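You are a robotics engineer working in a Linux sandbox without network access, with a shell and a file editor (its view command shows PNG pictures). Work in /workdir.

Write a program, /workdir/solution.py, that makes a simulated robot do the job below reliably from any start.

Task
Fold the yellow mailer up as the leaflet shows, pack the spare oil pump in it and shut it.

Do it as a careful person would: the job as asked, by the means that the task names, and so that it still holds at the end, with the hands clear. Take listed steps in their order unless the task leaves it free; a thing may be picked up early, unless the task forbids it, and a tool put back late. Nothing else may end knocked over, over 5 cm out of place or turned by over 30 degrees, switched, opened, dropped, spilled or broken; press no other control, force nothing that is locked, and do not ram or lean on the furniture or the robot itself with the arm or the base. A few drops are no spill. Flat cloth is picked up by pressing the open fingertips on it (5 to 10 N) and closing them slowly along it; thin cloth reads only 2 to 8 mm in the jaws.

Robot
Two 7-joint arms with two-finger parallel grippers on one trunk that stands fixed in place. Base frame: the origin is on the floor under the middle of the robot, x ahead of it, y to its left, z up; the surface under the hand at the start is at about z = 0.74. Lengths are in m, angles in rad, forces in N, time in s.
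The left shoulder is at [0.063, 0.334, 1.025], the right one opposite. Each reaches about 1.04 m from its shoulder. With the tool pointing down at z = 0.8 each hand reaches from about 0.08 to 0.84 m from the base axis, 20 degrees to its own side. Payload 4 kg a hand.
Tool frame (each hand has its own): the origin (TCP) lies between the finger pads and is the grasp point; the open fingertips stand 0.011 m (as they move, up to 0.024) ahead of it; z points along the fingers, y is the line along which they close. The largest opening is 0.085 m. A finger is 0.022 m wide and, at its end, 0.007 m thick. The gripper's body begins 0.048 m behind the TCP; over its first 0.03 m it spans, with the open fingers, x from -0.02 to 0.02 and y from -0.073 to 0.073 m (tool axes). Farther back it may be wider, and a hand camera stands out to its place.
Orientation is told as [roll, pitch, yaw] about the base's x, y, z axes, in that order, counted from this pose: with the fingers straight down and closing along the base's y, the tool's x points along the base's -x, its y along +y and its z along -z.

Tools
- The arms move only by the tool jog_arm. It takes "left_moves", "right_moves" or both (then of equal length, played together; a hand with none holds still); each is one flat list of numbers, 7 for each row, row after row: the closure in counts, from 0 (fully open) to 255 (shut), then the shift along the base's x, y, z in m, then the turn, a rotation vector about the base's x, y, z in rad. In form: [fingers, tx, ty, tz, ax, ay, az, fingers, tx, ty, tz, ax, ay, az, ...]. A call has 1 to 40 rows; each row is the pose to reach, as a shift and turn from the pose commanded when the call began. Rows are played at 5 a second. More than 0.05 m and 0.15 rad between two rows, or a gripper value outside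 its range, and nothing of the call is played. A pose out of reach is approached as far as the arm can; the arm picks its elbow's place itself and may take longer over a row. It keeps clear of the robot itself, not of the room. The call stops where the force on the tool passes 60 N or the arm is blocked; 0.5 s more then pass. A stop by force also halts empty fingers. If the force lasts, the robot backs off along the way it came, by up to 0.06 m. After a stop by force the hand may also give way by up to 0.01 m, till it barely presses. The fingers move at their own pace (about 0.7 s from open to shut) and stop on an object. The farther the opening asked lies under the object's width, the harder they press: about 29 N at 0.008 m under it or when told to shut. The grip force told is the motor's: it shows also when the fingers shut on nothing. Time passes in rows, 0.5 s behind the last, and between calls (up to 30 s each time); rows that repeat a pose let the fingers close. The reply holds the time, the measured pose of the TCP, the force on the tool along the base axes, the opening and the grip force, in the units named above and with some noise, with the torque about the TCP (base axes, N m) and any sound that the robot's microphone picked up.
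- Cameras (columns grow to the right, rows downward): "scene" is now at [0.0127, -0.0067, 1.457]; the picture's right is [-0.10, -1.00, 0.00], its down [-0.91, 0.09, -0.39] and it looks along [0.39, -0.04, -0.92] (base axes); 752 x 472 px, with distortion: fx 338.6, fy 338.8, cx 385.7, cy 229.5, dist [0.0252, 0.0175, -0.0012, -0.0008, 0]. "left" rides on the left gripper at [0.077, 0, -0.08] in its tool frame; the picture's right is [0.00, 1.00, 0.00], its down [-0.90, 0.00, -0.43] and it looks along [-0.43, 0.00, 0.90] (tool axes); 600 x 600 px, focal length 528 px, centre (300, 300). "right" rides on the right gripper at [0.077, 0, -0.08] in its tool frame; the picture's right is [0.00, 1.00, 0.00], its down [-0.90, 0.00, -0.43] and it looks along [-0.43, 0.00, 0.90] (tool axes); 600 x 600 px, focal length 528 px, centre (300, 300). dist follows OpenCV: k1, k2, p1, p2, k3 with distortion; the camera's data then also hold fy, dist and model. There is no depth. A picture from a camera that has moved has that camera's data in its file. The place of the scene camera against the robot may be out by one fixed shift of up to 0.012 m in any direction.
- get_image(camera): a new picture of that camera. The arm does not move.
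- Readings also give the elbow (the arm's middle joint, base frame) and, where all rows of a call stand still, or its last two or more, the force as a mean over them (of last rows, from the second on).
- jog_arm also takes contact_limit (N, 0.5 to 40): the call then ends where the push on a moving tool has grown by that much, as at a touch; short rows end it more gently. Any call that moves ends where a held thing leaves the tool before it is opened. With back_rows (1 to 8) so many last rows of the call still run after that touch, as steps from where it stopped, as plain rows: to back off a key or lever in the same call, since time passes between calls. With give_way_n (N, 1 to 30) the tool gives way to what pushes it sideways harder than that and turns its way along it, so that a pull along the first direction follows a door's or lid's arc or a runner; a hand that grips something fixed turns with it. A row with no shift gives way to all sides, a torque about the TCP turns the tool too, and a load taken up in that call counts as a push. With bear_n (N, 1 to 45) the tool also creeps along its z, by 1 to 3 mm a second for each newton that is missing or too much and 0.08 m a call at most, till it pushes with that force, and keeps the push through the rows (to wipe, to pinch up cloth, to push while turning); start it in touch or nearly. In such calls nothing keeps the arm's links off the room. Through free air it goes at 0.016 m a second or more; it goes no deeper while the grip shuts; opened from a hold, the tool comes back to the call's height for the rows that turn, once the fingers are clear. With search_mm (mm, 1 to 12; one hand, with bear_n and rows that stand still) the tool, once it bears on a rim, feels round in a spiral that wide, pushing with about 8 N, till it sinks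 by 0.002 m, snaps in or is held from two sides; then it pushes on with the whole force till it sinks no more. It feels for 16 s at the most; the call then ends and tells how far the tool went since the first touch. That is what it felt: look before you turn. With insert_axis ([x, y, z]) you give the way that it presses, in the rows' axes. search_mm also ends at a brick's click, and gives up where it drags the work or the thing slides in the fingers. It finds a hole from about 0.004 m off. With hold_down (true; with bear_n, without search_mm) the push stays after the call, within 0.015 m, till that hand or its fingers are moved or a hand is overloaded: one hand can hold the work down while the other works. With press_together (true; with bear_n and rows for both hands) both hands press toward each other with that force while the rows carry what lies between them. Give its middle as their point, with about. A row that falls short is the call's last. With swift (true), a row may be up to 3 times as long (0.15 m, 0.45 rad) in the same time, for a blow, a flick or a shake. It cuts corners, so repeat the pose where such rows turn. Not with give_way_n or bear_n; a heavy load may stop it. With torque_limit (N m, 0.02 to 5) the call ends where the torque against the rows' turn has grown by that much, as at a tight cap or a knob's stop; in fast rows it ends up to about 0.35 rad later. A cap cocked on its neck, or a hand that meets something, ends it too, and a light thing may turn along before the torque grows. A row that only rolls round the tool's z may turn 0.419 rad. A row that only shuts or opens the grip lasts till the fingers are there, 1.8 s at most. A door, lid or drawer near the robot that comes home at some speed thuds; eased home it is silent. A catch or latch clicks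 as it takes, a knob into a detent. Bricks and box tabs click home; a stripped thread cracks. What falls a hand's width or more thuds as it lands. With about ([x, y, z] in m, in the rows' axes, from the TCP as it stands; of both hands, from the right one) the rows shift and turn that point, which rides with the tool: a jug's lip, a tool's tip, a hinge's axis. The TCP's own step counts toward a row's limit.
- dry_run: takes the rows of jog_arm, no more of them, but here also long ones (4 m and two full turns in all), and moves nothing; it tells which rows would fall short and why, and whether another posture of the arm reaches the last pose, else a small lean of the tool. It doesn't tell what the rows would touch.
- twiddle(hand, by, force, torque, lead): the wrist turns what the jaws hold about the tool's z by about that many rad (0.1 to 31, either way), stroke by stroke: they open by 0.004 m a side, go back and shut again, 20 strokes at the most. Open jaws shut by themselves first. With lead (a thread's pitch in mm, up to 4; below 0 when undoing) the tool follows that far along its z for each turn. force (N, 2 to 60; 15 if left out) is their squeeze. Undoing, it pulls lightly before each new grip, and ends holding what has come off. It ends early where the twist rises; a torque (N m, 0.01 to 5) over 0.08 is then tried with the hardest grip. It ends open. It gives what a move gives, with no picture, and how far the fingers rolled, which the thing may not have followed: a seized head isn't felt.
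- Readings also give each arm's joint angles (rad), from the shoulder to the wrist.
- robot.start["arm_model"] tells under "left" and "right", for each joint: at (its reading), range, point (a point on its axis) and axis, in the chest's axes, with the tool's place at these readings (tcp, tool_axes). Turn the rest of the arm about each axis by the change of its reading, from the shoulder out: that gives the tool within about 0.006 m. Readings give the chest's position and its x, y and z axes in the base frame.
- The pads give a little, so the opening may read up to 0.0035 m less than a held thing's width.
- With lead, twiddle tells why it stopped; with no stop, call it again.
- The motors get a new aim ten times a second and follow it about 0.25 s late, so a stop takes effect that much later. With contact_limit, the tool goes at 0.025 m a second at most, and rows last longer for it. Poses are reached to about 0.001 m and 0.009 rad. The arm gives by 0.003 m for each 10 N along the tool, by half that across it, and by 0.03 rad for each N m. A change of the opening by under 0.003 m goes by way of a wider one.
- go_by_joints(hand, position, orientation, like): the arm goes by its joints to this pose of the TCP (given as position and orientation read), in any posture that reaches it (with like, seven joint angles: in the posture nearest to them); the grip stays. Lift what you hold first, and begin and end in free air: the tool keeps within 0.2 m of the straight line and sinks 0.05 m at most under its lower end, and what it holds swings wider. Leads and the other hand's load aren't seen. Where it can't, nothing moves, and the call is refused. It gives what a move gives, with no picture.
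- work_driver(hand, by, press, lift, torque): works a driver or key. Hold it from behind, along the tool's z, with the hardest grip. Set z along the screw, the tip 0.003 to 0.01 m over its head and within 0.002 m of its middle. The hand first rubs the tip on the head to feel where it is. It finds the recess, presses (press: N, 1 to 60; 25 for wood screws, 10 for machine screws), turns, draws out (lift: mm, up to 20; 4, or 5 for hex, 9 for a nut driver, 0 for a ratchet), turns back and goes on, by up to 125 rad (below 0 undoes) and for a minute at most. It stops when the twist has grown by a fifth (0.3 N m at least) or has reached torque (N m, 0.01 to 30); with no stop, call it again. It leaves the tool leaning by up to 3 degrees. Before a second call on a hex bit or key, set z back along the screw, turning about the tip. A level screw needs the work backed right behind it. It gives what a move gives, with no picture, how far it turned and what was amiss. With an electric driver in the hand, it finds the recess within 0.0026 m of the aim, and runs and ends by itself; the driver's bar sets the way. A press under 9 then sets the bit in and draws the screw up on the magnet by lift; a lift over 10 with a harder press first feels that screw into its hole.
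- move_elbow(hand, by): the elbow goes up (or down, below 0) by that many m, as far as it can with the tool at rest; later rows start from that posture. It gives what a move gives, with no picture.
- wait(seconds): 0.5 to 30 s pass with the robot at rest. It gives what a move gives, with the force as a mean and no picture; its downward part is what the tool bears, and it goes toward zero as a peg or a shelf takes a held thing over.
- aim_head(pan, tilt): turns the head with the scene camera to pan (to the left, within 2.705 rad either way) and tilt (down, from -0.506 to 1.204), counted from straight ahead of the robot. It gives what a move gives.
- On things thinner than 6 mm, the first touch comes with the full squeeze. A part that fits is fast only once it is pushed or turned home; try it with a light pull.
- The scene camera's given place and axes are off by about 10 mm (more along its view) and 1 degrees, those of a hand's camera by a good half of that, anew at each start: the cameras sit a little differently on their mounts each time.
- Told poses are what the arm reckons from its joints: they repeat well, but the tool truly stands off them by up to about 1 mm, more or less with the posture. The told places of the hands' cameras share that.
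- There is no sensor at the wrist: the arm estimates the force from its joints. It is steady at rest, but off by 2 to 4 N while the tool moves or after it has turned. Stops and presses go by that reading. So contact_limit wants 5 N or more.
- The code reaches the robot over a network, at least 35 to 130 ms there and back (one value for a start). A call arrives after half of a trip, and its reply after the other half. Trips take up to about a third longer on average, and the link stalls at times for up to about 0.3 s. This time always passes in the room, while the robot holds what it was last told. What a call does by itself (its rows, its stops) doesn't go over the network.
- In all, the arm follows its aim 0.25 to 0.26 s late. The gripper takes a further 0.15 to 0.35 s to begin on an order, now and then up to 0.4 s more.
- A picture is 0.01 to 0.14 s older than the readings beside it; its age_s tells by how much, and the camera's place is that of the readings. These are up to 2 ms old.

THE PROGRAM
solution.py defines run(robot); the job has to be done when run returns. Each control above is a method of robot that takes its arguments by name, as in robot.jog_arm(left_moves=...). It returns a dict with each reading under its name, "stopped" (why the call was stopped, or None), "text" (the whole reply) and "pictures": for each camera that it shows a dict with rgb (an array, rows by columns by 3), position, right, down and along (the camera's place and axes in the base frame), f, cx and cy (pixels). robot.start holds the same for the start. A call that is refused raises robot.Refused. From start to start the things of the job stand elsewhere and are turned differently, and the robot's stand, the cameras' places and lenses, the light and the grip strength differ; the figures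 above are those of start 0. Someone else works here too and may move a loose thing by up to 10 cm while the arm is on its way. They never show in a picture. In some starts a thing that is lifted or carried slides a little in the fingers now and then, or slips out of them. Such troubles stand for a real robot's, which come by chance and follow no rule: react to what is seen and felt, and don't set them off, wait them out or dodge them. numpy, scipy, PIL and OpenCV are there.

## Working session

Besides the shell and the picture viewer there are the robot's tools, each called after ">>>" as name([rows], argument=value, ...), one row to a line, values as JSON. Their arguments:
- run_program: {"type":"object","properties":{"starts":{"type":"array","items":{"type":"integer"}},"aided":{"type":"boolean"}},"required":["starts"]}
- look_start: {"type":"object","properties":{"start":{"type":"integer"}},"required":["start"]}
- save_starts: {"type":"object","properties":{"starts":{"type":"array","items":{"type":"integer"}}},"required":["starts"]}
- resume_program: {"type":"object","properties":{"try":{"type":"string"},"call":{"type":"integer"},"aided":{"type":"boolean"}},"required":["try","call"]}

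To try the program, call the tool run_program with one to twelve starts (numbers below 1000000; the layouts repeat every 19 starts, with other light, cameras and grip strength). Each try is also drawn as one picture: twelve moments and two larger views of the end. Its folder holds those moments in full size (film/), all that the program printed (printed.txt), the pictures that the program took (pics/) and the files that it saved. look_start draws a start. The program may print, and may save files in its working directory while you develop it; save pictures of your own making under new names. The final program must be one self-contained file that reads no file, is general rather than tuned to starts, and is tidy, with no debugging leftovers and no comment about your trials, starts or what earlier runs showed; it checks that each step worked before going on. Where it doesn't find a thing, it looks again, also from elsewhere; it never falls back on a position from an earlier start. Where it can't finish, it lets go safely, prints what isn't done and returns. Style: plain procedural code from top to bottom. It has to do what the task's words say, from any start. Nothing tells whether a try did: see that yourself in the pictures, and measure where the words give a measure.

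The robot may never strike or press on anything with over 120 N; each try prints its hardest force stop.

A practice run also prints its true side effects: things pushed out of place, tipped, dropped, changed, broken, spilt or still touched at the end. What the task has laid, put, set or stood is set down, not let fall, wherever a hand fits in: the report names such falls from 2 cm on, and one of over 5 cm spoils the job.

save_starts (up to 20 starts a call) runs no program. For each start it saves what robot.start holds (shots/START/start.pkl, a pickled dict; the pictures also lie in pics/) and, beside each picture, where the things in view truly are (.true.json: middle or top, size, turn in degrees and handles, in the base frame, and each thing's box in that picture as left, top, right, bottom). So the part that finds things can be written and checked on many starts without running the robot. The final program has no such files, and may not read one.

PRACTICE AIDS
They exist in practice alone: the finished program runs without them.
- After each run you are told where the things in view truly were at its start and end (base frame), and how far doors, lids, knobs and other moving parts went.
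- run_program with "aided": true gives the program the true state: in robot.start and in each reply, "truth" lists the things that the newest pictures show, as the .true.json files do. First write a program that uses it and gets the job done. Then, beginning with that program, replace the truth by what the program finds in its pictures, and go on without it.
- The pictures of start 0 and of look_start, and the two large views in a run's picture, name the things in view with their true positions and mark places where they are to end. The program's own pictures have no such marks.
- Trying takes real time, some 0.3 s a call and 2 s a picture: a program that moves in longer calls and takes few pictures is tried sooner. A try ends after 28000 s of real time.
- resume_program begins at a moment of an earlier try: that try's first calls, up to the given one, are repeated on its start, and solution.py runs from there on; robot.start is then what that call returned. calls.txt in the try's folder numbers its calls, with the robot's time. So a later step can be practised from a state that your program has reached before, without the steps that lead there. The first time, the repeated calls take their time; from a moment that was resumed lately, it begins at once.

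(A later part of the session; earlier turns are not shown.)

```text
truly, at the end (base frame, m): yellow mailer middle [0.457, 0.107, 0.741], turned 91.0 degrees; spare oil pump middle [0.457, 0.104, 0.76], turned 92.0 degrees; yellow mailer inside top [0.453, 0.107, 0.743], turned 91.0 degrees; yellow mailer right wall top middle [0.455, 0.192, 0.796], turned to 92.4 degrees (shut 90.0, open 0.0); yellow mailer right outer wall middle [0.455, 0.195, 0.769], turned to 89.5 degrees (shut 90.0, open 0.0); yellow mailer left wall top middle [0.459, 0.021, 0.796], turned to 92.3 degrees (shut 90.0, open 0.0); yellow mailer right lid wing middle [0.455, 0.183, 0.774], turned to 92.1 degrees (shut 90.0, open 0.0); yellow mailer right inner wall middle [0.455, 0.188, 0.769], turned to 86.8 degrees (shut 90.0, open 0.0); yellow mailer left outer wall middle [0.459, 0.018, 0.769], turned to 89.5 degrees (shut 90.0, open 0.0); yellow mailer left back ear middle [0.428, 0.021, 0.767], turned to 89.5 degrees (shut 90.0, open 0.0); yellow mailer left inner wall middle [0.459, 0.025, 0.769], turned to 87.0 degrees (shut 90.0, open 0.0); yellow mailer left lid wing middle [0.459, 0.031, 0.774], turned to 93.5 degrees (shut 90.0, open 0.0); yellow mailer left front ear middle [0.491, 0.022, 0.768], turned to 89.5 degrees (shut 90.0, open 0.0); yellow mailer lid middle [0.457, 0.107, 0.794], turned to 91.1 degrees (shut 90.0, open 0.0); yellow mailer back wall middle [0.401, 0.105, 0.769], turned to 91.4 degrees (shut 90.0, open 0.0); yellow mailer front wall middle [0.514, 0.108, 0.769], turned to 88.8 degrees (shut 90.0, open 0.0)
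truly, parts that move: yellow mailer lid turns from 90 (shut) to 0 (open) degrees: -0 at the start, -2.6 to 91.1 on the way, 91.1 at the end; yellow mailer right inner wall turns from 90 (shut) to 0 (open) degrees: 0 at the start, 0 to 109.2 on the way, 86.8 at the end; yellow mailer left lid wing turns from 90 (shut) to 0 (open) degrees: 0 at the start, 0 to 157.9 on the way, 93.5 at the end; yellow mailer right wall top turns from 90 (shut) to 0 (open) degrees: 0 at the start, -0.8 to 98.2 on the way, 92.4 at the end; yellow mailer tuck flap turns from 90 (shut) to 0 (open) degrees: -0 at the start, -5.5 to 120.8 on the way, 88.5 at the end; yellow mailer back wall turns from 90 (shut) to 0 (open) degrees: -0 at the start, -0.1 to 148.1 on the way, 91.4 at the end; yellow mailer left back ear turns from 90 (shut) to 0 (open) degrees: 0 at the start, -27.8 to 152.3 on the way, 89.5 at the end; yellow mailer right front ear turns from 90 (shut) to 0 (open) degrees: -0 at the start, -41 to 147.9 on the way, 89.5 at the end
Done: the mailer is folded, the pump is in it and the lid is shut.

start 1421: the program ran to its end; ended at 1009 s after 413 calls; force stops 0; side effects: none; picture: runs/074_start1421/film.png
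truly, at the start (base frame, m): yellow mailer middle [0.502, 0.141, 0.741], turned -147.0 degrees; spare oil pump middle [0.402, -0.05, 0.757], turned 71.0 degrees; yellow mailer inside top [0.504, 0.138, 0.743], turned -147.0 degrees; yellow mailer left front ear middle [0.549, 0.27, 0.741], turned to -0.0 degrees (shut 90.0, open 0.0); yellow mailer front wall middle [0.457, 0.212, 0.741], turned to 0.0 degrees (shut 90.0, open 0.0); yellow mailer left outer wall middle [0.599, 0.204, 0.741], turned to -0.0 degrees (shut 90.0, open 0.0); yellow mailer left wall top middle [0.625, 0.221, 0.741], turned to 0.0 degrees (shut 90.0, open 0.0); yellow mailer left inner wall middle [0.651, 0.237, 0.741], turned to 0.0 degrees (shut 90.0, open 0.0); yellow mailer right lid wing middle [0.511, -0.052, 0.741], turned to 0.0 degrees (shut 90.0, open 0.0); yellow mailer right back ear middle [0.454, 0.012, 0.741], turned to 0.0 degrees (shut 90.0, open 0.0); yellow mailer left back ear middle [0.639, 0.131, 0.741], turned to 0.0 degrees (shut 90.0, open 0.0); yellow mailer right wall top middle [0.378, 0.062, 0.741], turned to 0.0 degrees (shut 90.0, open 0.0); yellow mailer right inner wall middle [0.353, 0.045, 0.741], turned to 0.0 degrees (shut 90.0, open 0.0); yellow mailer lid middle [0.592, 0.001, 0.741], turned to -0.0 degrees (shut 90.0, open 0.0); yellow mailer right outer wall middle [0.404, 0.078, 0.741], turned to -0.0 degrees (shut 90.0, open 0.0); yellow mailer right front ear middle [0.365, 0.151, 0.741], turned to -0.0 degrees (shut 90.0, open 0.0)
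truly, at the end (base frame, m): yellow mailer middle [0.458, 0.127, 0.741], turned 91.0 degrees; spare oil pump middle [0.458, 0.134, 0.76], turned 91.0 degrees; yellow mailer inside top [0.454, 0.127, 0.743], turned 91.0 degrees; yellow mailer right wall top middle [0.457, 0.212, 0.796], turned to 92.3 degrees (shut 90.0, open 0.0); yellow mailer right outer wall middle [0.457, 0.215, 0.769], turned to 89.5 degrees (shut 90.0, open 0.0); yellow mailer right lid wing middle [0.457, 0.203, 0.774], turned to 93.7 degrees (shut 90.0, open 0.0); yellow mailer right inner wall middle [0.457, 0.208, 0.769], turned to 87.0 degrees (shut 90.0, open 0.0); yellow mailer left wall top middle [0.46, 0.042, 0.796], turned to 92.0 degrees (shut 90.0, open 0.0); yellow mailer lid middle [0.458, 0.127, 0.794], turned to 91.1 degrees (shut 90.0, open 0.0); yellow mailer left outer wall middle [0.46, 0.038, 0.769], turned to 89.5 degrees (shut 90.0, open 0.0); yellow mailer left back ear middle [0.429, 0.041, 0.767], turned to 89.5 degrees (shut 90.0, open 0.0); yellow mailer left inner wall middle [0.46, 0.046, 0.769], turned to 87.2 degrees (shut 90.0, open 0.0); yellow mailer left lid wing middle [0.46, 0.051, 0.774], turned to 92.8 degrees (shut 90.0, open 0.0); yellow mailer left front ear middle [0.492, 0.042, 0.768], turned to 89.5 degrees (shut 90.0, open 0.0); yellow mailer back wall middle [0.403, 0.126, 0.769], turned to 91.4 degrees (shut 90.0, open 0.0); yellow mailer tuck flap middle [0.512, 0.128, 0.768], turned to 88.5 degrees (shut 90.0, open 0.0)
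truly, parts that move: yellow mailer left front ear turns from 90 (shut) to 0 (open) degrees: -0 at the start, -35.7 to 150 on the way, 89.5 at the end; yellow mailer front wall turns from 90 (shut) to 0 (open) degrees: 0 at the start, 0 to 148.7 on the way, 88.1 at the end; yellow mailer left outer wall turns from 90 (shut) to 0 (open) degrees: -0 at the start, -0.1 to 90.5 on the way, 89.5 at the end; yellow mailer left wall top turns from 90 (shut) to 0 (open) degrees: 0 at the start, 0 to 98 on the way, 92 at the end; yellow mailer left inner wall turns from 90 (shut) to 0 (open) degrees: 0 at the start, 0 to 109.3 on the way, 87.2 at the end; yellow mailer right lid wing turns from 90 (shut) to 0 (open) degrees: 0 at the start, 0 to 158.5 on the way, 93.7 at the end; yellow mailer right back ear turns from 90 (shut) to 0 (open) degrees: 0 at the start, -27.8 to 150 on the way, 89.5 at the end; yellow mailer left back ear turns from 90 (shut) to 0 (open) degrees: 0 at the start, -27.8 to 150.5 on the way, 89.5 at the end
move the pump aside: the pump slipped out of the fingers
Done: the mailer is folded, the pump is in it and the lid is shut.
```

```bash
cd /workdir; md5sum solution.py; ls runs/074_start533/film; python3 - <<'EOF'
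import glob, cv2, numpy as np
tiles=[]
for d in sorted(glob.glob('runs/074_*'), key=lambda d:int(d.split('start')[1])):
    f=sorted(glob.glob(d+'/pics/*_scene.png'))[-1]
    im=cv2.imread(f); im=cv2.resize(im[60:400,150:600],None,fx=0.75,fy=0.75,interpolation=cv2.INTER_AREA)
    cv2.putText(im,d.split('start')[1],(4,18),0,0.6,(0,0,255),2); tiles.append(im)
cv2.imwrite('v/ends.png',np.vstack([np.hstack(tiles[k:k+4]) for k in (0,4,8)]))
EOF
```

```text
e448b6c69531af444810350f4bc2975b  solution.py
00_0s.png
01_72s.png
02_148s.png
03_330s.png
04_428s.png
05_539s.png
06_654s.png
07_749s.png
08_803s.png
09_913s.png
10_945s.png
11_1035s.png
```

View /workdir/v/ends.png

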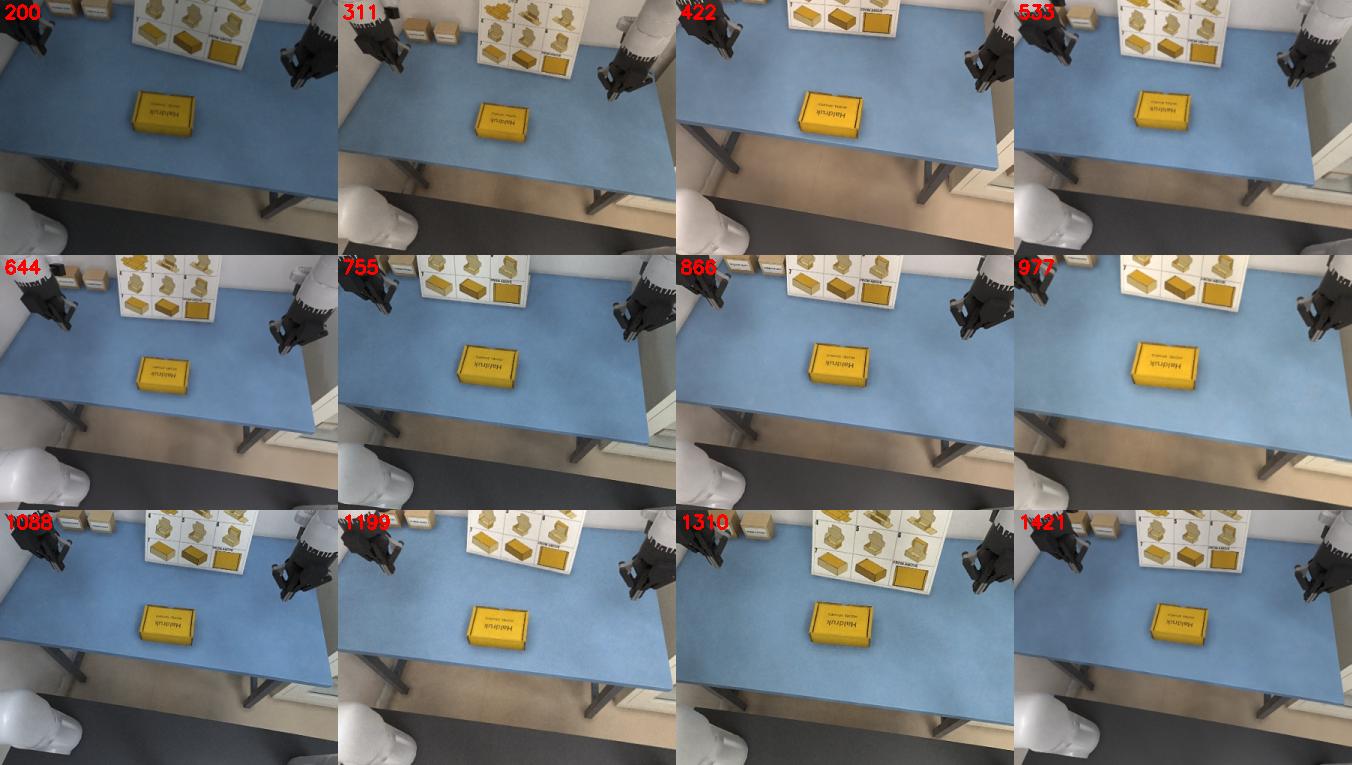

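```bash
cd /workdir && md5sum solution.py && wc -l solution.py && ls
```

```text
e448b6c69531af444810350f4bc2975b  solution.py
1283 solution.py
__pycache__
arm.py
bak
base.py
c1.py
chk.py
clr.py
core.py
dev.py
ed.py
fake.py
lay.py
main.py
mk.py
model.py
mont.py
over.py
pics
pr.sh
rect.py
run.py
runs
shots
sil.py
solution.py
start0
steps.py
sum.sh
t1.py
t2.py
t3.py
top.py
tr.py
v
vision.py
vt.py
```

>>> run_program(starts=[1900,1903,1906,1909,1912,1913,1916], aided=false)

```text
start 1900: the program ran to its end; ended at 937 s after 384 calls; force stops 0; side effects: none; picture: runs/075_start1900/film.png
truly, at the start (base frame, m): yellow mailer middle [0.459, 0.181, 0.741], turned -92.0 degrees; spare oil pump middle [0.448, -0.183, 0.757], turned 137.0 degrees; yellow mailer inside top [0.463, 0.181, 0.743], turned -92.0 degrees; yellow mailer left back ear middle [0.546, 0.287, 0.741], turned to 0.0 degrees (shut 90.0, open 0.0); yellow mailer left outer wall middle [0.464, 0.297, 0.741], turned to -0.0 degrees (shut 90.0, open 0.0); yellow mailer left wall top middle [0.465, 0.328, 0.741], turned to 0.0 degrees (shut 90.0, open 0.0); yellow mailer left inner wall middle [0.466, 0.358, 0.741], turned to 0.0 degrees (shut 90.0, open 0.0); yellow mailer left lid wing middle [0.63, 0.271, 0.741], turned to 0.0 degrees (shut 90.0, open 0.0); yellow mailer back wall middle [0.543, 0.178, 0.741], turned to -0.0 degrees (shut 90.0, open 0.0); yellow mailer left front ear middle [0.381, 0.295, 0.741], turned to -0.0 degrees (shut 90.0, open 0.0); yellow mailer lid middle [0.625, 0.174, 0.741], turned to -0.0 degrees (shut 90.0, open 0.0); yellow mailer right inner wall middle [0.451, 0.004, 0.741], turned to 0.0 degrees (shut 90.0, open 0.0); yellow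 mailer front wall middle [0.375, 0.185, 0.741], turned to 0.0 degrees (shut 90.0, open 0.0); yellow mailer right wall top middle [0.452, 0.035, 0.741], turned to 0.0 degrees (shut 90.0, open 0.0); yellow mailer right outer wall middle [0.454, 0.065, 0.741], turned to -0.0 degrees (shut 90.0, open 0.0); yellow mailer tuck flap middle [0.703, 0.171, 0.741], turned to -0.0 degrees (shut 90.0, open 0.0)
truly, at the end (base frame, m): yellow mailer middle [0.459, 0.104, 0.741], turned 91.0 degrees; spare oil pump middle [0.459, 0.101, 0.76], turned 91.0 degrees; yellow mailer inside top [0.455, 0.104, 0.743], turned 91.0 degrees; yellow mailer right wall top middle [0.457, 0.189, 0.796], turned to 92.2 degrees (shut 90.0, open 0.0); yellow mailer left wall top middle [0.461, 0.019, 0.796], turned to 92.1 degrees (shut 90.0, open 0.0); yellow mailer right outer wall middle [0.457, 0.192, 0.769], turned to 89.5 degrees (shut 90.0, open 0.0); yellow mailer right lid wing middle [0.457, 0.18, 0.774], turned to 93.5 degrees (shut 90.0, open 0.0); yellow mailer right inner wall middle [0.457, 0.185, 0.769], turned to 87.1 degrees (shut 90.0, open 0.0); yellow mailer left outer wall middle [0.461, 0.015, 0.769], turned to 89.5 degrees (shut 90.0, open 0.0); yellow mailer left back ear middle [0.43, 0.018, 0.767], turned to 89.5 degrees (shut 90.0, open 0.0); yellow mailer left inner wall middle [0.461, 0.023, 0.769], turned to 87.1 degrees (shut 90.0, open 0.0); yellow mailer left lid wing middle [0.461, 0.028, 0.774], turned to 94.0 degrees (shut 90.0, open 0.0); yellow mailer left front ear middle [0.494, 0.019, 0.769], turned to 89.5 degrees (shut 90.0, open 0.0); yellow mailer lid middle [0.459, 0.104, 0.794], turned to 91.1 degrees (shut 90.0, open 0.0); yellow mailer back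 wall middle [0.403, 0.103, 0.769], turned to 91.4 degrees (shut 90.0, open 0.0); yellow mailer tuck flap middle [0.513, 0.105, 0.768], turned to 88.4 degrees (shut 90.0, open 0.0)
truly, parts that move: yellow mailer left back ear turns from 90 (shut) to 0 (open) degrees: 0 at the start, -27.8 to 151.7 on the way, 89.5 at the end; yellow mailer left outer wall turns from 90 (shut) to 0 (open) degrees: -0 at the start, -0.1 to 90.5 on the way, 89.5 at the end; yellow mailer left wall top turns from 90 (shut) to 0 (open) degrees: 0 at the start, 0 to 98.2 on the way, 92.1 at the end; yellow mailer left inner wall turns from 90 (shut) to 0 (open) degrees: 0 at the start, 0 to 108.7 on the way, 87.1 at the end; yellow mailer left lid wing turns from 90 (shut) to 0 (open) degrees: 0 at the start, 0 to 159 on the way, 94 at the end; yellow mailer back wall turns from 90 (shut) to 0 (open) degrees: -0 at the start, -0.1 to 148.1 on the way, 91.4 at the end; yellow mailer left front ear turns from 90 (shut) to 0 (open) degrees: -0 at the start, -30.1 to 150.4 on the way, 89.5 at the end; yellow mailer lid turns from 90 (shut) to 0 (open) degrees: -0 at the start, -2.3 to 91.1 on the way, 91.1 at the end
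Done: the mailer is folded, the pump is in it and the lid is shut.

start 1903: the program ran to its end; ended at 973 s after 397 calls; force stops 0; side effects: none; picture: runs/075_start1903/film.png
truly, at the start (base frame, m): yellow mailer middle [0.568, 0.11, 0.741], turned 8.0 degrees; spare oil pump middle [0.46, -0.139, 0.757], turned -106.0 degrees; yellow mailer inside top [0.567, 0.114, 0.743], turned 8.0 degrees; yellow mailer left front ear middle [0.471, 0.012, 0.741], turned to -0.0 degrees (shut 90.0, open 0.0); yellow mailer front wall middle [0.58, 0.027, 0.741], turned to 0.0 degrees (shut 90.0, open 0.0); yellow mailer left lid wing middle [0.447, 0.261, 0.741], turned to 0.0 degrees (shut 90.0, open 0.0); yellow mailer lid middle [0.543, 0.274, 0.741], turned to -0.0 degrees (shut 90.0, open 0.0); yellow mailer tuck flap middle [0.531, 0.352, 0.741], turned to -0.0 degrees (shut 90.0, open 0.0); yellow mailer left outer wall middle [0.453, 0.093, 0.741], turned to -0.0 degrees (shut 90.0, open 0.0); yellow mailer left back ear middle [0.447, 0.175, 0.741], turned to 0.0 degrees (shut 90.0, open 0.0); yellow mailer right front ear middle [0.688, 0.044, 0.741], turned to -0.0 degrees (shut 90.0, open 0.0); yellow mailer left wall top middle [0.422, 0.088, 0.741], turned to 0.0 degrees (shut 90.0, open 0.0); yellow mailer back wall middle [0.555, 0.193, 0.741], turned to -0.0 degrees (shut 90.0, open 0.0); yellow mailer left inner wall middle [0.392, 0.084, 0.741], turned to 0.0 degrees (shut 90.0, open 0.0); yellow mailer right lid wing middle [0.639, 0.29, 0.741], turned to 0.0 degrees (shut 90.0, open 0.0); yellow mailer right back ear middle [0.664, 0.208, 0.741], turned to 0.0 degrees (shut 90.0, open 0.0)
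truly, at the end (base frame, m): yellow mailer middle [0.462, 0.154, 0.741], turned 90.0 degrees; spare oil pump middle [0.463, 0.161, 0.76], turned -90.0 degrees; yellow mailer inside top [0.458, 0.154, 0.743], turned 90.0 degrees; yellow mailer right wall top middle [0.461, 0.24, 0.796], turned to 92.3 degrees (shut 90.0, open 0.0); yellow mailer right outer wall middle [0.461, 0.243, 0.769], turned to 89.5 degrees (shut 90.0, open 0.0); yellow mailer right lid wing middle [0.461, 0.23, 0.774], turned to 93.3 degrees (shut 90.0, open 0.0); yellow mailer right inner wall middle [0.461, 0.236, 0.769], turned to 86.9 degrees (shut 90.0, open 0.0); yellow mailer lid middle [0.462, 0.154, 0.794], turned to 91.1 degrees (shut 90.0, open 0.0); yellow mailer back wall middle [0.406, 0.154, 0.769], turned to 91.4 degrees (shut 90.0, open 0.0); yellow mailer tuck flap middle [0.516, 0.155, 0.768], turned to 88.4 degrees (shut 90.0, open 0.0); yellow mailer front wall middle [0.52, 0.155, 0.769], turned to 87.4 degrees (shut 90.0, open 0.0); yellow mailer left wall top middle [0.463, 0.069, 0.796], turned to 92.1 degrees (shut 90.0, open 0.0); yellow mailer left outer wall middle [0.463, 0.066, 0.769], turned to 89.5 degrees (shut 90.0, open 0.0); yellow mailer left back ear middle [0.432, 0.069, 0.767], turned to 89.5 degrees (shut 90.0, open 0.0); yellow mailer left inner wall middle [0.463, 0.073, 0.769], turned to 87.2 degrees (shut 90.0, open 0.0); yellow mailer left lid wing middle [0.463, 0.079, 0.774], turned to 94.4 degrees (shut 90.0, open 0.0)
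truly, parts that move: yellow mailer left front ear turns from 90 (shut) to 0 (open) degrees: -0 at the start, -30.3 to 150.4 on the way, 89.5 at the end; yellow mailer front wall turns from 90 (shut) to 0 (open) degrees: 0 at the start, 0 to 147.4 on the way, 87.4 at the end; yellow mailer left lid wing turns from 90 (shut) to 0 (open) degrees: 0 at the start, 0 to 159.6 on the way, 94.4 at the end; yellow mailer lid turns from 90 (shut) to 0 (open) degrees: -0 at the start, -2.3 to 91.1 on the way, 91.1 at the end; yellow mailer tuck flap turns from 90 (shut) to 0 (open) degrees: -0 at the start, -5.4 to 119.5 on the way, 88.4 at the end; yellow mailer left outer wall turns from 90 (shut) to 0 (open) degrees: -0 at the start, -0.1 to 90.5 on the way, 89.5 at the end; yellow mailer left back ear turns from 90 (shut) to 0 (open) degrees: 0 at the start, -27.5 to 151.5 on the way, 89.5 at the end; yellow mailer right front ear turns from 90 (shut) to 0 (open) degrees: -0 at the start, -30.3 to 147.1 on the way, 89.5 at the end
Done: the mailer is folded, the pump is in it and the lid is shut.

start 1906: the program ran to its end; ended at 981 s after 411 calls; force stops 1, the hardest at 60 N; side effects: none; picture: runs/075_start1906/film.png
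truly, at the start (base frame, m): yellow mailer middle [0.491, 0.228, 0.741], turned 173.0 degrees; spare oil pump middle [0.417, -0.182, 0.757], turned 114.0 degrees; yellow mailer inside top [0.491, 0.224, 0.743], turned 173.0 degrees; yellow mailer front wall middle [0.501, 0.311, 0.741], turned to 0.0 degrees (shut 90.0, open 0.0); yellow mailer left front ear middle [0.61, 0.297, 0.741], turned to -0.0 degrees (shut 90.0, open 0.0); yellow mailer tuck flap middle [0.462, -0.016, 0.741], turned to -0.0 degrees (shut 90.0, open 0.0); yellow mailer right lid wing middle [0.375, 0.073, 0.741], turned to 0.0 degrees (shut 90.0, open 0.0); yellow mailer right front ear middle [0.392, 0.323, 0.741], turned to -0.0 degrees (shut 90.0, open 0.0); yellow mailer lid middle [0.472, 0.063, 0.741], turned to -0.0 degrees (shut 90.0, open 0.0); yellow mailer left outer wall middle [0.606, 0.214, 0.741], turned to -0.0 degrees (shut 90.0, open 0.0); yellow mailer right outer wall middle [0.376, 0.241, 0.741], turned to -0.0 degrees (shut 90.0, open 0.0); yellow mailer left wall top middle [0.637, 0.211, 0.741], turned to 0.0 degrees (shut 90.0, open 0.0); yellow mailer right back ear middle [0.372, 0.159, 0.741], turned to 0.0 degrees (shut 90.0, open 0.0); yellow mailer right wall top middle [0.345, 0.245, 0.741], turned to 0.0 degrees (shut 90.0, open 0.0); yellow mailer left inner wall middle [0.667, 0.207, 0.741], turned to 0.0 degrees (shut 90.0, open 0.0); yellow mailer back wall middle [0.481, 0.144, 0.741], turned to -0.0 degrees (shut 90.0, open 0.0)
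truly, at the end (base frame, m): yellow mailer middle [0.453, 0.125, 0.741], turned 91.0 degrees; spare oil pump middle [0.453, 0.13, 0.76], turned -90.0 degrees; yellow mailer inside top [0.449, 0.125, 0.743], turned 91.0 degrees; yellow mailer right wall top middle [0.452, 0.211, 0.796], turned to 92.2 degrees (shut 90.0, open 0.0); yellow mailer right outer wall middle [0.452, 0.214, 0.769], turned to 89.5 degrees (shut 90.0, open 0.0); yellow mailer right lid wing middle [0.452, 0.201, 0.774], turned to 93.8 degrees (shut 90.0, open 0.0); yellow mailer right inner wall middle [0.452, 0.207, 0.769], turned to 87.0 degrees (shut 90.0, open 0.0); yellow mailer left wall top middle [0.454, 0.04, 0.796], turned to 91.2 degrees (shut 90.0, open 0.0); yellow mailer lid middle [0.452, 0.125, 0.794], turned to 91.1 degrees (shut 90.0, open 0.0); yellow mailer left outer wall middle [0.454, 0.037, 0.769], turned to 89.5 degrees (shut 90.0, open 0.0); yellow mailer left back ear middle [0.422, 0.04, 0.767], turned to 89.5 degrees (shut 90.0, open 0.0); yellow mailer left lid wing middle [0.453, 0.049, 0.774], turned to 90.7 degrees (shut 90.0, open 0.0); yellow mailer left inner wall middle [0.453, 0.044, 0.769], turned to 88.0 degrees (shut 90.0, open 0.0); yellow mailer left front ear middle [0.487, 0.041, 0.769], turned to 89.5 degrees (shut 90.0, open 0.0); yellow mailer back wall middle [0.397, 0.125, 0.769], turned to 91.4 degrees (shut 90.0, open 0.0); yellow mailer tuck flap middle [0.507, 0.126, 0.768], turned to 88.4 degrees (shut 90.0, open 0.0)
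truly, parts that move: yellow mailer front wall turns from 90 (shut) to 0 (open) degrees: 0 at the start, 0 to 147.3 on the way, 87 at the end; yellow mailer left front ear turns from 90 (shut) to 0 (open) degrees: -0 at the start, -29.5 to 149.2 on the way, 89.5 at the end; yellow mailer tuck flap turns from 90 (shut) to 0 (open) degrees: -0 at the start, -5.4 to 120 on the way, 88.4 at the end; yellow mailer right lid wing turns from 90 (shut) to 0 (open) degrees: 0 at the start, 0 to 158.6 on the way, 93.8 at the end; yellow mailer right front ear turns from 90 (shut) to 0 (open) degrees: -0 at the start, -29.5 to 148.8 on the way, 89.5 at the end; yellow mailer lid turns from 90 (shut) to 0 (open) degrees: -0 at the start, -2.6 to 91.1 on the way, 91.1 at the end; yellow mailer left outer wall turns from 90 (shut) to 0 (open) degrees: -0 at the start, -0.1 to 90.5 on the way, 89.5 at the end; yellow mailer right outer wall turns from 90 (shut) to 0 (open) degrees: -0 at the start, -0.1 to 90.5 on the way, 89.5 at the end
slide the blank: a move was stopped: stopped in row 20 (right hand): the force on the tool passed its limit at 60 N (the readings are from after the stop); the commanded pose is now the measured one
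Done: the mailer is folded, the pump is in it and the lid is shut.

start 1909: the program ran to its end; ended at 931 s after 384 calls; force stops 0; side effects: none; picture: runs/075_start1909/film.png
truly, at the start (base frame, m): yellow mailer middle [0.408, 0.146, 0.741], turned -54.0 degrees; spare oil pump middle [0.353, -0.083, 0.757], turned 8.0 degrees; yellow mailer inside top [0.411, 0.149, 0.743], turned -54.0 degrees; yellow mailer left lid wing middle [0.487, 0.323, 0.741], turned to 0.0 degrees (shut 90.0, open 0.0); yellow mailer left back ear middle [0.411, 0.284, 0.741], turned to 0.0 degrees (shut 90.0, open 0.0); yellow mailer right front ear middle [0.406, 0.009, 0.741], turned to -0.0 degrees (shut 90.0, open 0.0); yellow mailer tuck flap middle [0.606, 0.291, 0.741], turned to -0.0 degrees (shut 90.0, open 0.0); yellow mailer lid middle [0.543, 0.244, 0.741], turned to -0.0 degrees (shut 90.0, open 0.0); yellow mailer right outer wall middle [0.476, 0.053, 0.741], turned to -0.0 degrees (shut 90.0, open 0.0); yellow mailer front wall middle [0.34, 0.097, 0.741], turned to 0.0 degrees (shut 90.0, open 0.0); yellow mailer right wall top middle [0.495, 0.028, 0.741], turned to 0.0 degrees (shut 90.0, open 0.0); yellow mailer right inner wall middle [0.512, 0.003, 0.741], turned to 0.0 degrees (shut 90.0, open 0.0); yellow mailer back wall middle [0.476, 0.196, 0.741], turned to -0.0 degrees (shut 90.0, open 0.0); yellow mailer left inner wall middle [0.304, 0.29, 0.741], turned to 0.0 degrees (shut 90.0, open 0.0); yellow mailer left wall top middle [0.322, 0.265, 0.741], turned to 0.0 degrees (shut 90.0, open 0.0); yellow mailer left outer wall middle [0.34, 0.24, 0.741], turned to -0.0 degrees (shut 90.0, open 0.0)
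truly, at the end (base frame, m): yellow mailer middle [0.454, 0.102, 0.741], turned 93.0 degrees; spare oil pump middle [0.456, 0.098, 0.76], turned -87.0 degrees; yellow mailer inside top [0.45, 0.102, 0.743], turned 93.0 degrees; yellow mailer right wall top middle [0.449, 0.187, 0.796], turned to 92.6 degrees (shut 90.0, open 0.0); yellow mailer left wall top middle [0.459, 0.017, 0.796], turned to 92.1 degrees (shut 90.0, open 0.0); yellow mailer right outer wall middle [0.449, 0.191, 0.769], turned to 89.5 degrees (shut 90.0, open 0.0); yellow mailer right lid wing middle [0.449, 0.179, 0.774], turned to 90.2 degrees (shut 90.0, open 0.0); yellow mailer right inner wall middle [0.449, 0.184, 0.769], turned to 86.7 degrees (shut 90.0, open 0.0); yellow mailer left outer wall middle [0.459, 0.014, 0.769], turned to 89.5 degrees (shut 90.0, open 0.0); yellow mailer left back ear middle [0.428, 0.016, 0.767], turned to 89.5 degrees (shut 90.0, open 0.0); yellow mailer left lid wing middle [0.458, 0.026, 0.774], turned to 92.3 degrees (shut 90.0, open 0.0); yellow mailer left inner wall middle [0.458, 0.021, 0.769], turned to 87.2 degrees (shut 90.0, open 0.0); yellow mailer left front ear middle [0.491, 0.019, 0.768], turned to 89.5 degrees (shut 90.0, open 0.0); yellow mailer lid middle [0.453, 0.102, 0.794], turned to 91.1 degrees (shut 90.0, open 0.0); yellow mailer back wall middle [0.398, 0.099, 0.769], turned to 91.4 degrees (shut 90.0, open 0.0); yellow mailer front wall middle [0.511, 0.106, 0.769], turned to 88.3 degrees (shut 90.0, open 0.0)
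truly, parts that move: yellow mailer left lid wing turns from 90 (shut) to 0 (open) degrees: 0 at the start, 0 to 156.3 on the way, 92.3 at the end; yellow mailer left back ear turns from 90 (shut) to 0 (open) degrees: 0 at the start, -27.6 to 148.8 on the way, 89.5 at the end; yellow mailer right front ear turns from 90 (shut) to 0 (open) degrees: -0 at the start, -37.1 to 150.1 on the way, 89.5 at the end; yellow mailer tuck flap turns from 90 (shut) to 0 (open) degrees: -0 at the start, -6.2 to 118.2 on the way, 88.5 at the end; yellow mailer lid turns from 90 (shut) to 0 (open) degrees: -0 at the start, -0 to 91.1 on the way, 91.1 at the end; yellow mailer right outer wall turns from 90 (shut) to 0 (open) degrees: -0 at the start, -0.1 to 90.5 on the way, 89.5 at the end; yellow mailer front wall turns from 90 (shut) to 0 (open) degrees: 0 at the start, 0 to 149 on the way, 88.3 at the end; yellow mailer right wall top turns from 90 (shut) to 0 (open) degrees: 0 at the start, -0.8 to 98.1 on the way, 92.6 at the end
Done: the mailer is folded, the pump is in it and the lid is shut.

start 1912: the program ran to its end; ended at 996 s after 410 calls; force stops 0; side effects: none; picture: runs/075_start1912/film.png
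truly, at the start (base frame, m): yellow mailer middle [0.512, -0.084, 0.741], turned -65.0 degrees; spare oil pump middle [0.448, -0.283, 0.757], turned 107.0 degrees; yellow mailer inside top [0.516, -0.082, 0.743], turned -65.0 degrees; yellow mailer left back ear middle [0.542, 0.051, 0.741], turned to 0.0 degrees (shut 90.0, open 0.0); yellow mailer left lid wing middle [0.624, 0.074, 0.741], turned to 0.0 degrees (shut 90.0, open 0.0); yellow mailer left wall top middle [0.451, 0.05, 0.741], turned to 0.0 degrees (shut 90.0, open 0.0); yellow mailer left outer wall middle [0.464, 0.022, 0.741], turned to -0.0 degrees (shut 90.0, open 0.0); yellow mailer left inner wall middle [0.438, 0.077, 0.741], turned to 0.0 degrees (shut 90.0, open 0.0); yellow mailer back wall middle [0.589, -0.049, 0.741], turned to -0.0 degrees (shut 90.0, open 0.0); yellow mailer lid middle [0.663, -0.014, 0.741], turned to -0.0 degrees (shut 90.0, open 0.0); yellow mailer left front ear middle [0.391, -0.018, 0.741], turned to -0.0 degrees (shut 90.0, open 0.0); yellow mailer tuck flap middle [0.735, 0.018, 0.741], turned to -0.0 degrees (shut 90.0, open 0.0); yellow mailer right inner wall middle [0.586, -0.245, 0.741], turned to 0.0 degrees (shut 90.0, open 0.0); yellow mailer front wall middle [0.436, -0.118, 0.741], turned to 0.0 degrees (shut 90.0, open 0.0); yellow mailer right front ear middle [0.483, -0.218, 0.741], turned to -0.0 degrees (shut 90.0, open 0.0); yellow mailer right wall top middle [0.573, -0.217, 0.741], turned to 0.0 degrees (shut 90.0, open 0.0)
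truly, at the end (base frame, m): yellow mailer middle [0.452, 0.102, 0.741], turned 90.0 degrees; spare oil pump middle [0.453, 0.108, 0.76], turned -91.0 degrees; yellow mailer inside top [0.448, 0.102, 0.743], turned 90.0 degrees; yellow mailer right wall top middle [0.453, 0.187, 0.796], turned to 92.4 degrees (shut 90.0, open 0.0); yellow mailer left wall top middle [0.452, 0.017, 0.796], turned to 92.1 degrees (shut 90.0, open 0.0); yellow mailer right outer wall middle [0.453, 0.191, 0.769], turned to 89.5 degrees (shut 90.0, open 0.0); yellow mailer right lid wing middle [0.453, 0.178, 0.774], turned to 91.4 degrees (shut 90.0, open 0.0); yellow mailer right inner wall middle [0.453, 0.183, 0.769], turned to 86.9 degrees (shut 90.0, open 0.0); yellow mailer left outer wall middle [0.452, 0.013, 0.769], turned to 89.5 degrees (shut 90.0, open 0.0); yellow mailer left back ear middle [0.421, 0.017, 0.767], turned to 89.5 degrees (shut 90.0, open 0.0); yellow mailer left lid wing middle [0.452, 0.026, 0.774], turned to 92.9 degrees (shut 90.0, open 0.0); yellow mailer left inner wall middle [0.452, 0.021, 0.769], turned to 87.2 degrees (shut 90.0, open 0.0); yellow mailer left front ear middle [0.485, 0.017, 0.769], turned to 89.5 degrees (shut 90.0, open 0.0); yellow mailer lid middle [0.452, 0.102, 0.794], turned to 91.1 degrees (shut 90.0, open 0.0); yellow mailer back wall middle [0.397, 0.102, 0.769], turned to 91.4 degrees (shut 90.0, open 0.0); yellow mailer tuck flap middle [0.506, 0.102, 0.768], turned to 88.4 degrees (shut 90.0, open 0.0)
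truly, parts that move: yellow mailer left back ear turns from 90 (shut) to 0 (open) degrees: 0 at the start, -27.8 to 151.2 on the way, 89.5 at the end; yellow mailer left lid wing turns from 90 (shut) to 0 (open) degrees: 0 at the start, 0 to 157 on the way, 92.9 at the end; yellow mailer left wall top turns from 90 (shut) to 0 (open) degrees: 0 at the start, 0 to 98.1 on the way, 92.1 at the end; yellow mailer left outer wall turns from 90 (shut) to 0 (open) degrees: -0 at the start, -0.1 to 90.5 on the way, 89.5 at the end; yellow mailer left inner wall turns from 90 (shut) to 0 (open) degrees: 0 at the start, 0 to 108.8 on the way, 87.2 at the end; yellow mailer back wall turns from 90 (shut) to 0 (open) degrees: -0 at the start, -0.2 to 148.1 on the way, 91.4 at the end; yellow mailer lid turns from 90 (shut) to 0 (open) degrees: -0 at the start, -2.1 to 91.1 on the way, 91.1 at the end; yellow mailer left front ear turns from 90 (shut) to 0 (open) degrees: -0 at the start, -27.9 to 148.3 on the way, 89.5 at the end
move the pump aside: the pump has moved
Done: the mailer is folded, the pump is in it and the lid is shut.

start 1913: the program ran to its end; ended at 973 s after 399 calls; force stops 0; side effects: none; picture: runs/075_start1913/film.png
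truly, at the start (base frame, m): yellow mailer middle [0.471, 0.185, 0.741], turned -31.0 degrees; spare oil pump middle [0.503, -0.013, 0.757], turned -94.0 degrees; yellow mailer inside top [0.473, 0.188, 0.743], turned -31.0 degrees; yellow mailer left lid wing middle [0.473, 0.379, 0.741], turned to 0.0 degrees (shut 90.0, open 0.0); yellow mailer lid middle [0.556, 0.328, 0.741], turned to -0.0 degrees (shut 90.0, open 0.0); yellow mailer tuck flap middle [0.596, 0.396, 0.741], turned to -0.0 degrees (shut 90.0, open 0.0); yellow mailer left back ear middle [0.418, 0.312, 0.741], turned to 0.0 degrees (shut 90.0, open 0.0); yellow mailer back wall middle [0.514, 0.257, 0.741], turned to -0.0 degrees (shut 90.0, open 0.0); yellow mailer right lid wing middle [0.64, 0.28, 0.741], turned to 0.0 degrees (shut 90.0, open 0.0); yellow mailer left outer wall middle [0.371, 0.244, 0.741], turned to -0.0 degrees (shut 90.0, open 0.0); yellow mailer right back ear middle [0.607, 0.2, 0.741], turned to 0.0 degrees (shut 90.0, open 0.0); yellow mailer left wall top middle [0.344, 0.26, 0.741], turned to 0.0 degrees (shut 90.0, open 0.0); yellow mailer left inner wall middle [0.318, 0.275, 0.741], turned to 0.0 degrees (shut 90.0, open 0.0); yellow mailer front wall middle [0.428, 0.113, 0.741], turned to 0.0 degrees (shut 90.0, open 0.0); yellow mailer right outer wall middle [0.57, 0.126, 0.741], turned to -0.0 degrees (shut 90.0, open 0.0); yellow mailer right front ear middle [0.523, 0.058, 0.741], turned to -0.0 degrees (shut 90.0, open 0.0)
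truly, at the end (base frame, m): yellow mailer middle [0.45, 0.131, 0.741], turned 91.0 degrees; spare oil pump middle [0.45, 0.138, 0.76], turned 91.0 degrees; yellow mailer inside top [0.446, 0.131, 0.743], turned 91.0 degrees; yellow mailer right wall top middle [0.448, 0.217, 0.796], turned to 92.1 degrees (shut 90.0, open 0.0); yellow mailer right outer wall middle [0.448, 0.22, 0.769], turned to 89.5 degrees (shut 90.0, open 0.0); yellow mailer right lid wing middle [0.449, 0.208, 0.774], turned to 91.4 degrees (shut 90.0, open 0.0); yellow mailer right inner wall middle [0.448, 0.213, 0.769], turned to 87.1 degrees (shut 90.0, open 0.0); yellow mailer left wall top middle [0.451, 0.046, 0.796], turned to 92.0 degrees (shut 90.0, open 0.0); yellow mailer lid middle [0.45, 0.131, 0.794], turned to 91.1 degrees (shut 90.0, open 0.0); yellow mailer left outer wall middle [0.452, 0.043, 0.769], turned to 89.5 degrees (shut 90.0, open 0.0); yellow mailer left back ear middle [0.42, 0.046, 0.767], turned to 89.5 degrees (shut 90.0, open 0.0); yellow mailer back wall middle [0.394, 0.13, 0.769], turned to 91.4 degrees (shut 90.0, open 0.0); yellow mailer left inner wall middle [0.451, 0.05, 0.769], turned to 87.3 degrees (shut 90.0, open 0.0); yellow mailer left lid wing middle [0.451, 0.055, 0.774], turned to 92.3 degrees (shut 90.0, open 0.0); yellow mailer left front ear middle [0.485, 0.047, 0.769], turned to 89.5 degrees (shut 90.0, open 0.0); yellow mailer tuck flap middle [0.504, 0.132, 0.768], turned to 88.4 degrees (shut 90.0, open 0.0)
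truly, parts that move: yellow mailer left lid wing turns from 90 (shut) to 0 (open) degrees: 0 at the start, 0 to 156.1 on the way, 92.3 at the end; yellow mailer lid turns from 90 (shut) to 0 (open) degrees: -0 at the start, -2.2 to 91.1 on the way, 91.1 at the end; yellow mailer tuck flap turns from 90 (shut) to 0 (open) degrees: -0 at the start, -6.1 to 120.1 on the way, 88.4 at the end; yellow mailer left back ear turns from 90 (shut) to 0 (open) degrees: 0 at the start, -28 to 152.7 on the way, 89.5 at the end; yellow mailer back wall turns from 90 (shut) to 0 (open) degrees: -0 at the start, -0.1 to 148.3 on the way, 91.4 at the end; yellow mailer right lid wing turns from 90 (shut) to 0 (open) degrees: 0 at the start, 0 to 154.5 on the way, 91.4 at the end; yellow mailer left outer wall turns from 90 (shut) to 0 (open) degrees: -0 at the start, -0.1 to 90.5 on the way, 89.5 at the end; yellow mailer right back ear turns from 90 (shut) to 0 (open) degrees: 0 at the start, -28 to 152.2 on the way, 89.5 at the end
move the pump aside: the pump has moved
Done: the mailer is folded, the pump is in it and the lid is shut.

start 1916: the program ran to its end; ended at 1023 s after 421 calls; force stops 0; side effects: none; picture: runs/075_start1916/film.png
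truly, at the start (base frame, m): yellow mailer middle [0.5, 0.317, 0.741], turned 122.0 degrees; spare oil pump middle [0.628, -0.062, 0.757], turned 169.0 degrees; yellow mailer inside top [0.497, 0.315, 0.743], turned 122.0 degrees; yellow mailer right front ear middle [0.514, 0.454, 0.741], turned to -0.0 degrees (shut 90.0, open 0.0); yellow mailer right wall top middle [0.424, 0.442, 0.741], turned to 0.0 degrees (shut 90.0, open 0.0); yellow mailer right inner wall middle [0.408, 0.468, 0.741], turned to 0.0 degrees (shut 90.0, open 0.0); yellow mailer right outer wall middle [0.44, 0.416, 0.741], turned to -0.0 degrees (shut 90.0, open 0.0); yellow mailer front wall middle [0.572, 0.361, 0.741], turned to 0.0 degrees (shut 90.0, open 0.0); yellow mailer left lid wing middle [0.408, 0.147, 0.741], turned to 0.0 degrees (shut 90.0, open 0.0); yellow mailer left back ear middle [0.487, 0.181, 0.741], turned to 0.0 degrees (shut 90.0, open 0.0); yellow mailer left inner wall middle [0.593, 0.166, 0.741], turned to 0.0 degrees (shut 90.0, open 0.0); yellow mailer right back ear middle [0.373, 0.367, 0.741], turned to 0.0 degrees (shut 90.0, open 0.0); yellow mailer left wall top middle [0.577, 0.192, 0.741], turned to 0.0 degrees (shut 90.0, open 0.0); yellow mailer left outer wall middle [0.561, 0.218, 0.741], turned to -0.0 degrees (shut 90.0, open 0.0); yellow mailer tuck flap middle [0.292, 0.189, 0.741], turned to -0.0 degrees (shut 90.0, open 0.0); yellow mailer lid middle [0.359, 0.23, 0.741], turned to -0.0 degrees (shut 90.0, open 0.0)
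truly, at the end (base frame, m): yellow mailer middle [0.454, 0.156, 0.741], turned 91.0 degrees; spare oil pump middle [0.452, 0.162, 0.76], turned -89.0 degrees; yellow mailer inside top [0.45, 0.156, 0.743], turned 91.0 degrees; yellow mailer right wall top middle [0.452, 0.241, 0.796], turned to 92.3 degrees (shut 90.0, open 0.0); yellow mailer right outer wall middle [0.452, 0.245, 0.769], turned to 89.5 degrees (shut 90.0, open 0.0); yellow mailer right lid wing middle [0.452, 0.232, 0.774], turned to 93.3 degrees (shut 90.0, open 0.0); yellow mailer right inner wall middle [0.452, 0.238, 0.769], turned to 87.0 degrees (shut 90.0, open 0.0); yellow mailer lid middle [0.453, 0.156, 0.794], turned to 91.1 degrees (shut 90.0, open 0.0); yellow mailer back wall middle [0.398, 0.155, 0.769], turned to 91.4 degrees (shut 90.0, open 0.0); yellow mailer tuck flap middle [0.508, 0.157, 0.768], turned to 88.4 degrees (shut 90.0, open 0.0); yellow mailer front wall middle [0.512, 0.157, 0.769], turned to 86.9 degrees (shut 90.0, open 0.0); yellow mailer left wall top middle [0.455, 0.071, 0.796], turned to 92.1 degrees (shut 90.0, open 0.0); yellow mailer left outer wall middle [0.455, 0.068, 0.769], turned to 89.5 degrees (shut 90.0, open 0.0); yellow mailer left back ear middle [0.424, 0.07, 0.767], turned to 89.5 degrees (shut 90.0, open 0.0); yellow mailer left inner wall middle [0.455, 0.075, 0.769], turned to 87.1 degrees (shut 90.0, open 0.0); yellow mailer left lid wing middle [0.455, 0.08, 0.774], turned to 91.3 degrees (shut 90.0, open 0.0)
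truly, parts that move: yellow mailer right front ear turns from 90 (shut) to 0 (open) degrees: -0 at the start, -27.9 to 146.6 on the way, 89.5 at the end; yellow mailer right wall top turns from 90 (shut) to 0 (open) degrees: 0 at the start, -0.8 to 98 on the way, 92.3 at the end; yellow mailer right inner wall turns from 90 (shut) to 0 (open) degrees: 0 at the start, 0 to 109.1 on the way, 87 at the end; yellow mailer right outer wall turns from 90 (shut) to 0 (open) degrees: -0 at the start, -0.2 to 90.5 on the way, 89.5 at the end; yellow mailer front wall turns from 90 (shut) to 0 (open) degrees: 0 at the start, 0 to 146.8 on the way, 86.9 at the end; yellow mailer left lid wing turns from 90 (shut) to 0 (open) degrees: 0 at the start, 0 to 154.4 on the way, 91.3 at the end; yellow mailer left back ear turns from 90 (shut) to 0 (open) degrees: 0 at the start, -27.8 to 153 on the way, 89.5 at the end; yellow mailer left inner wall turns from 90 (shut) to 0 (open) degrees: 0 at the start, 0 to 109.2 on the way, 87.1 at the end
Done: the mailer is folded, the pump is in it and the lid is shut.
```

```bash
cd /workdir && md5sum solution.py && ls runs/075_start1906 runs/075_start1906/film && for d in runs/075_start*; do echo "== $d"; cat $d/printed.txt; done; echo; grep -n -i "stop" runs/075_start1906/calls.txt | cut -c1-260 | head -20
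python3 - <<'E'
import glob
from PIL import Image, ImageDraw
ds=sorted(glob.glob('/workdir/runs/075_start*'))
W,H=564,354
m=Image.new('RGB',(W*3,H*3),'white')
for i,d in enumerate(ds):
    f=sorted(glob.glob(d+'/pics/*scene*.png')+glob.glob(d+'/pics/*scene*.jpg'))[-1]
    im=Image.open(f).convert('RGB').resize((W,H))
    ImageDraw.Draw(im).text((5,5),d.split('_')[-1]+' '+f.split('/')[-1],fill=(255,0,0))
    m.paste(im,((i%3)*W,(i//3)*H))
m.save('/workdir/v/ends075.png')
E
```

```text
e448b6c69531af444810350f4bc2975b  solution.py
runs/075_start1906:
calls.txt
film
film.png
pics
printed.txt
solution.py

runs/075_start1906/film:
00_0s.png
01_69s.png
02_141s.png
03_290s.png
04_414s.png
05_504s.png
06_591s.png
07_710s.png
08_761s.png
09_865s.png
10_894s.png
11_981s.png
== runs/075_start1900
Done: the mailer is folded, the pump is in it and the lid is shut.
== runs/075_start1903
Done: the mailer is folded, the pump is in it and the lid is shut.
== runs/075_start1906
slide the blank: a move was stopped: stopped in row 20 (right hand): the force on the tool passed its limit at 60 N (the readings are from after the stop); the commanded pose is now the measured one
Done: the mailer is folded, the pump is in it and the lid is shut.
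== runs/075_start1909
Done: the mailer is folded, the pump is in it and the lid is shut.
== runs/075_start1912
move the pump aside: the pump has moved
Done: the mailer is folded, the pump is in it and the lid is shut.
== runs/075_start1913
move the pump aside: the pump has moved
Done: the mailer is folded, the pump is in it and the lid is shut.
== runs/075_start1916
Done: the mailer is folded, the pump is in it and the lid is shut.
```

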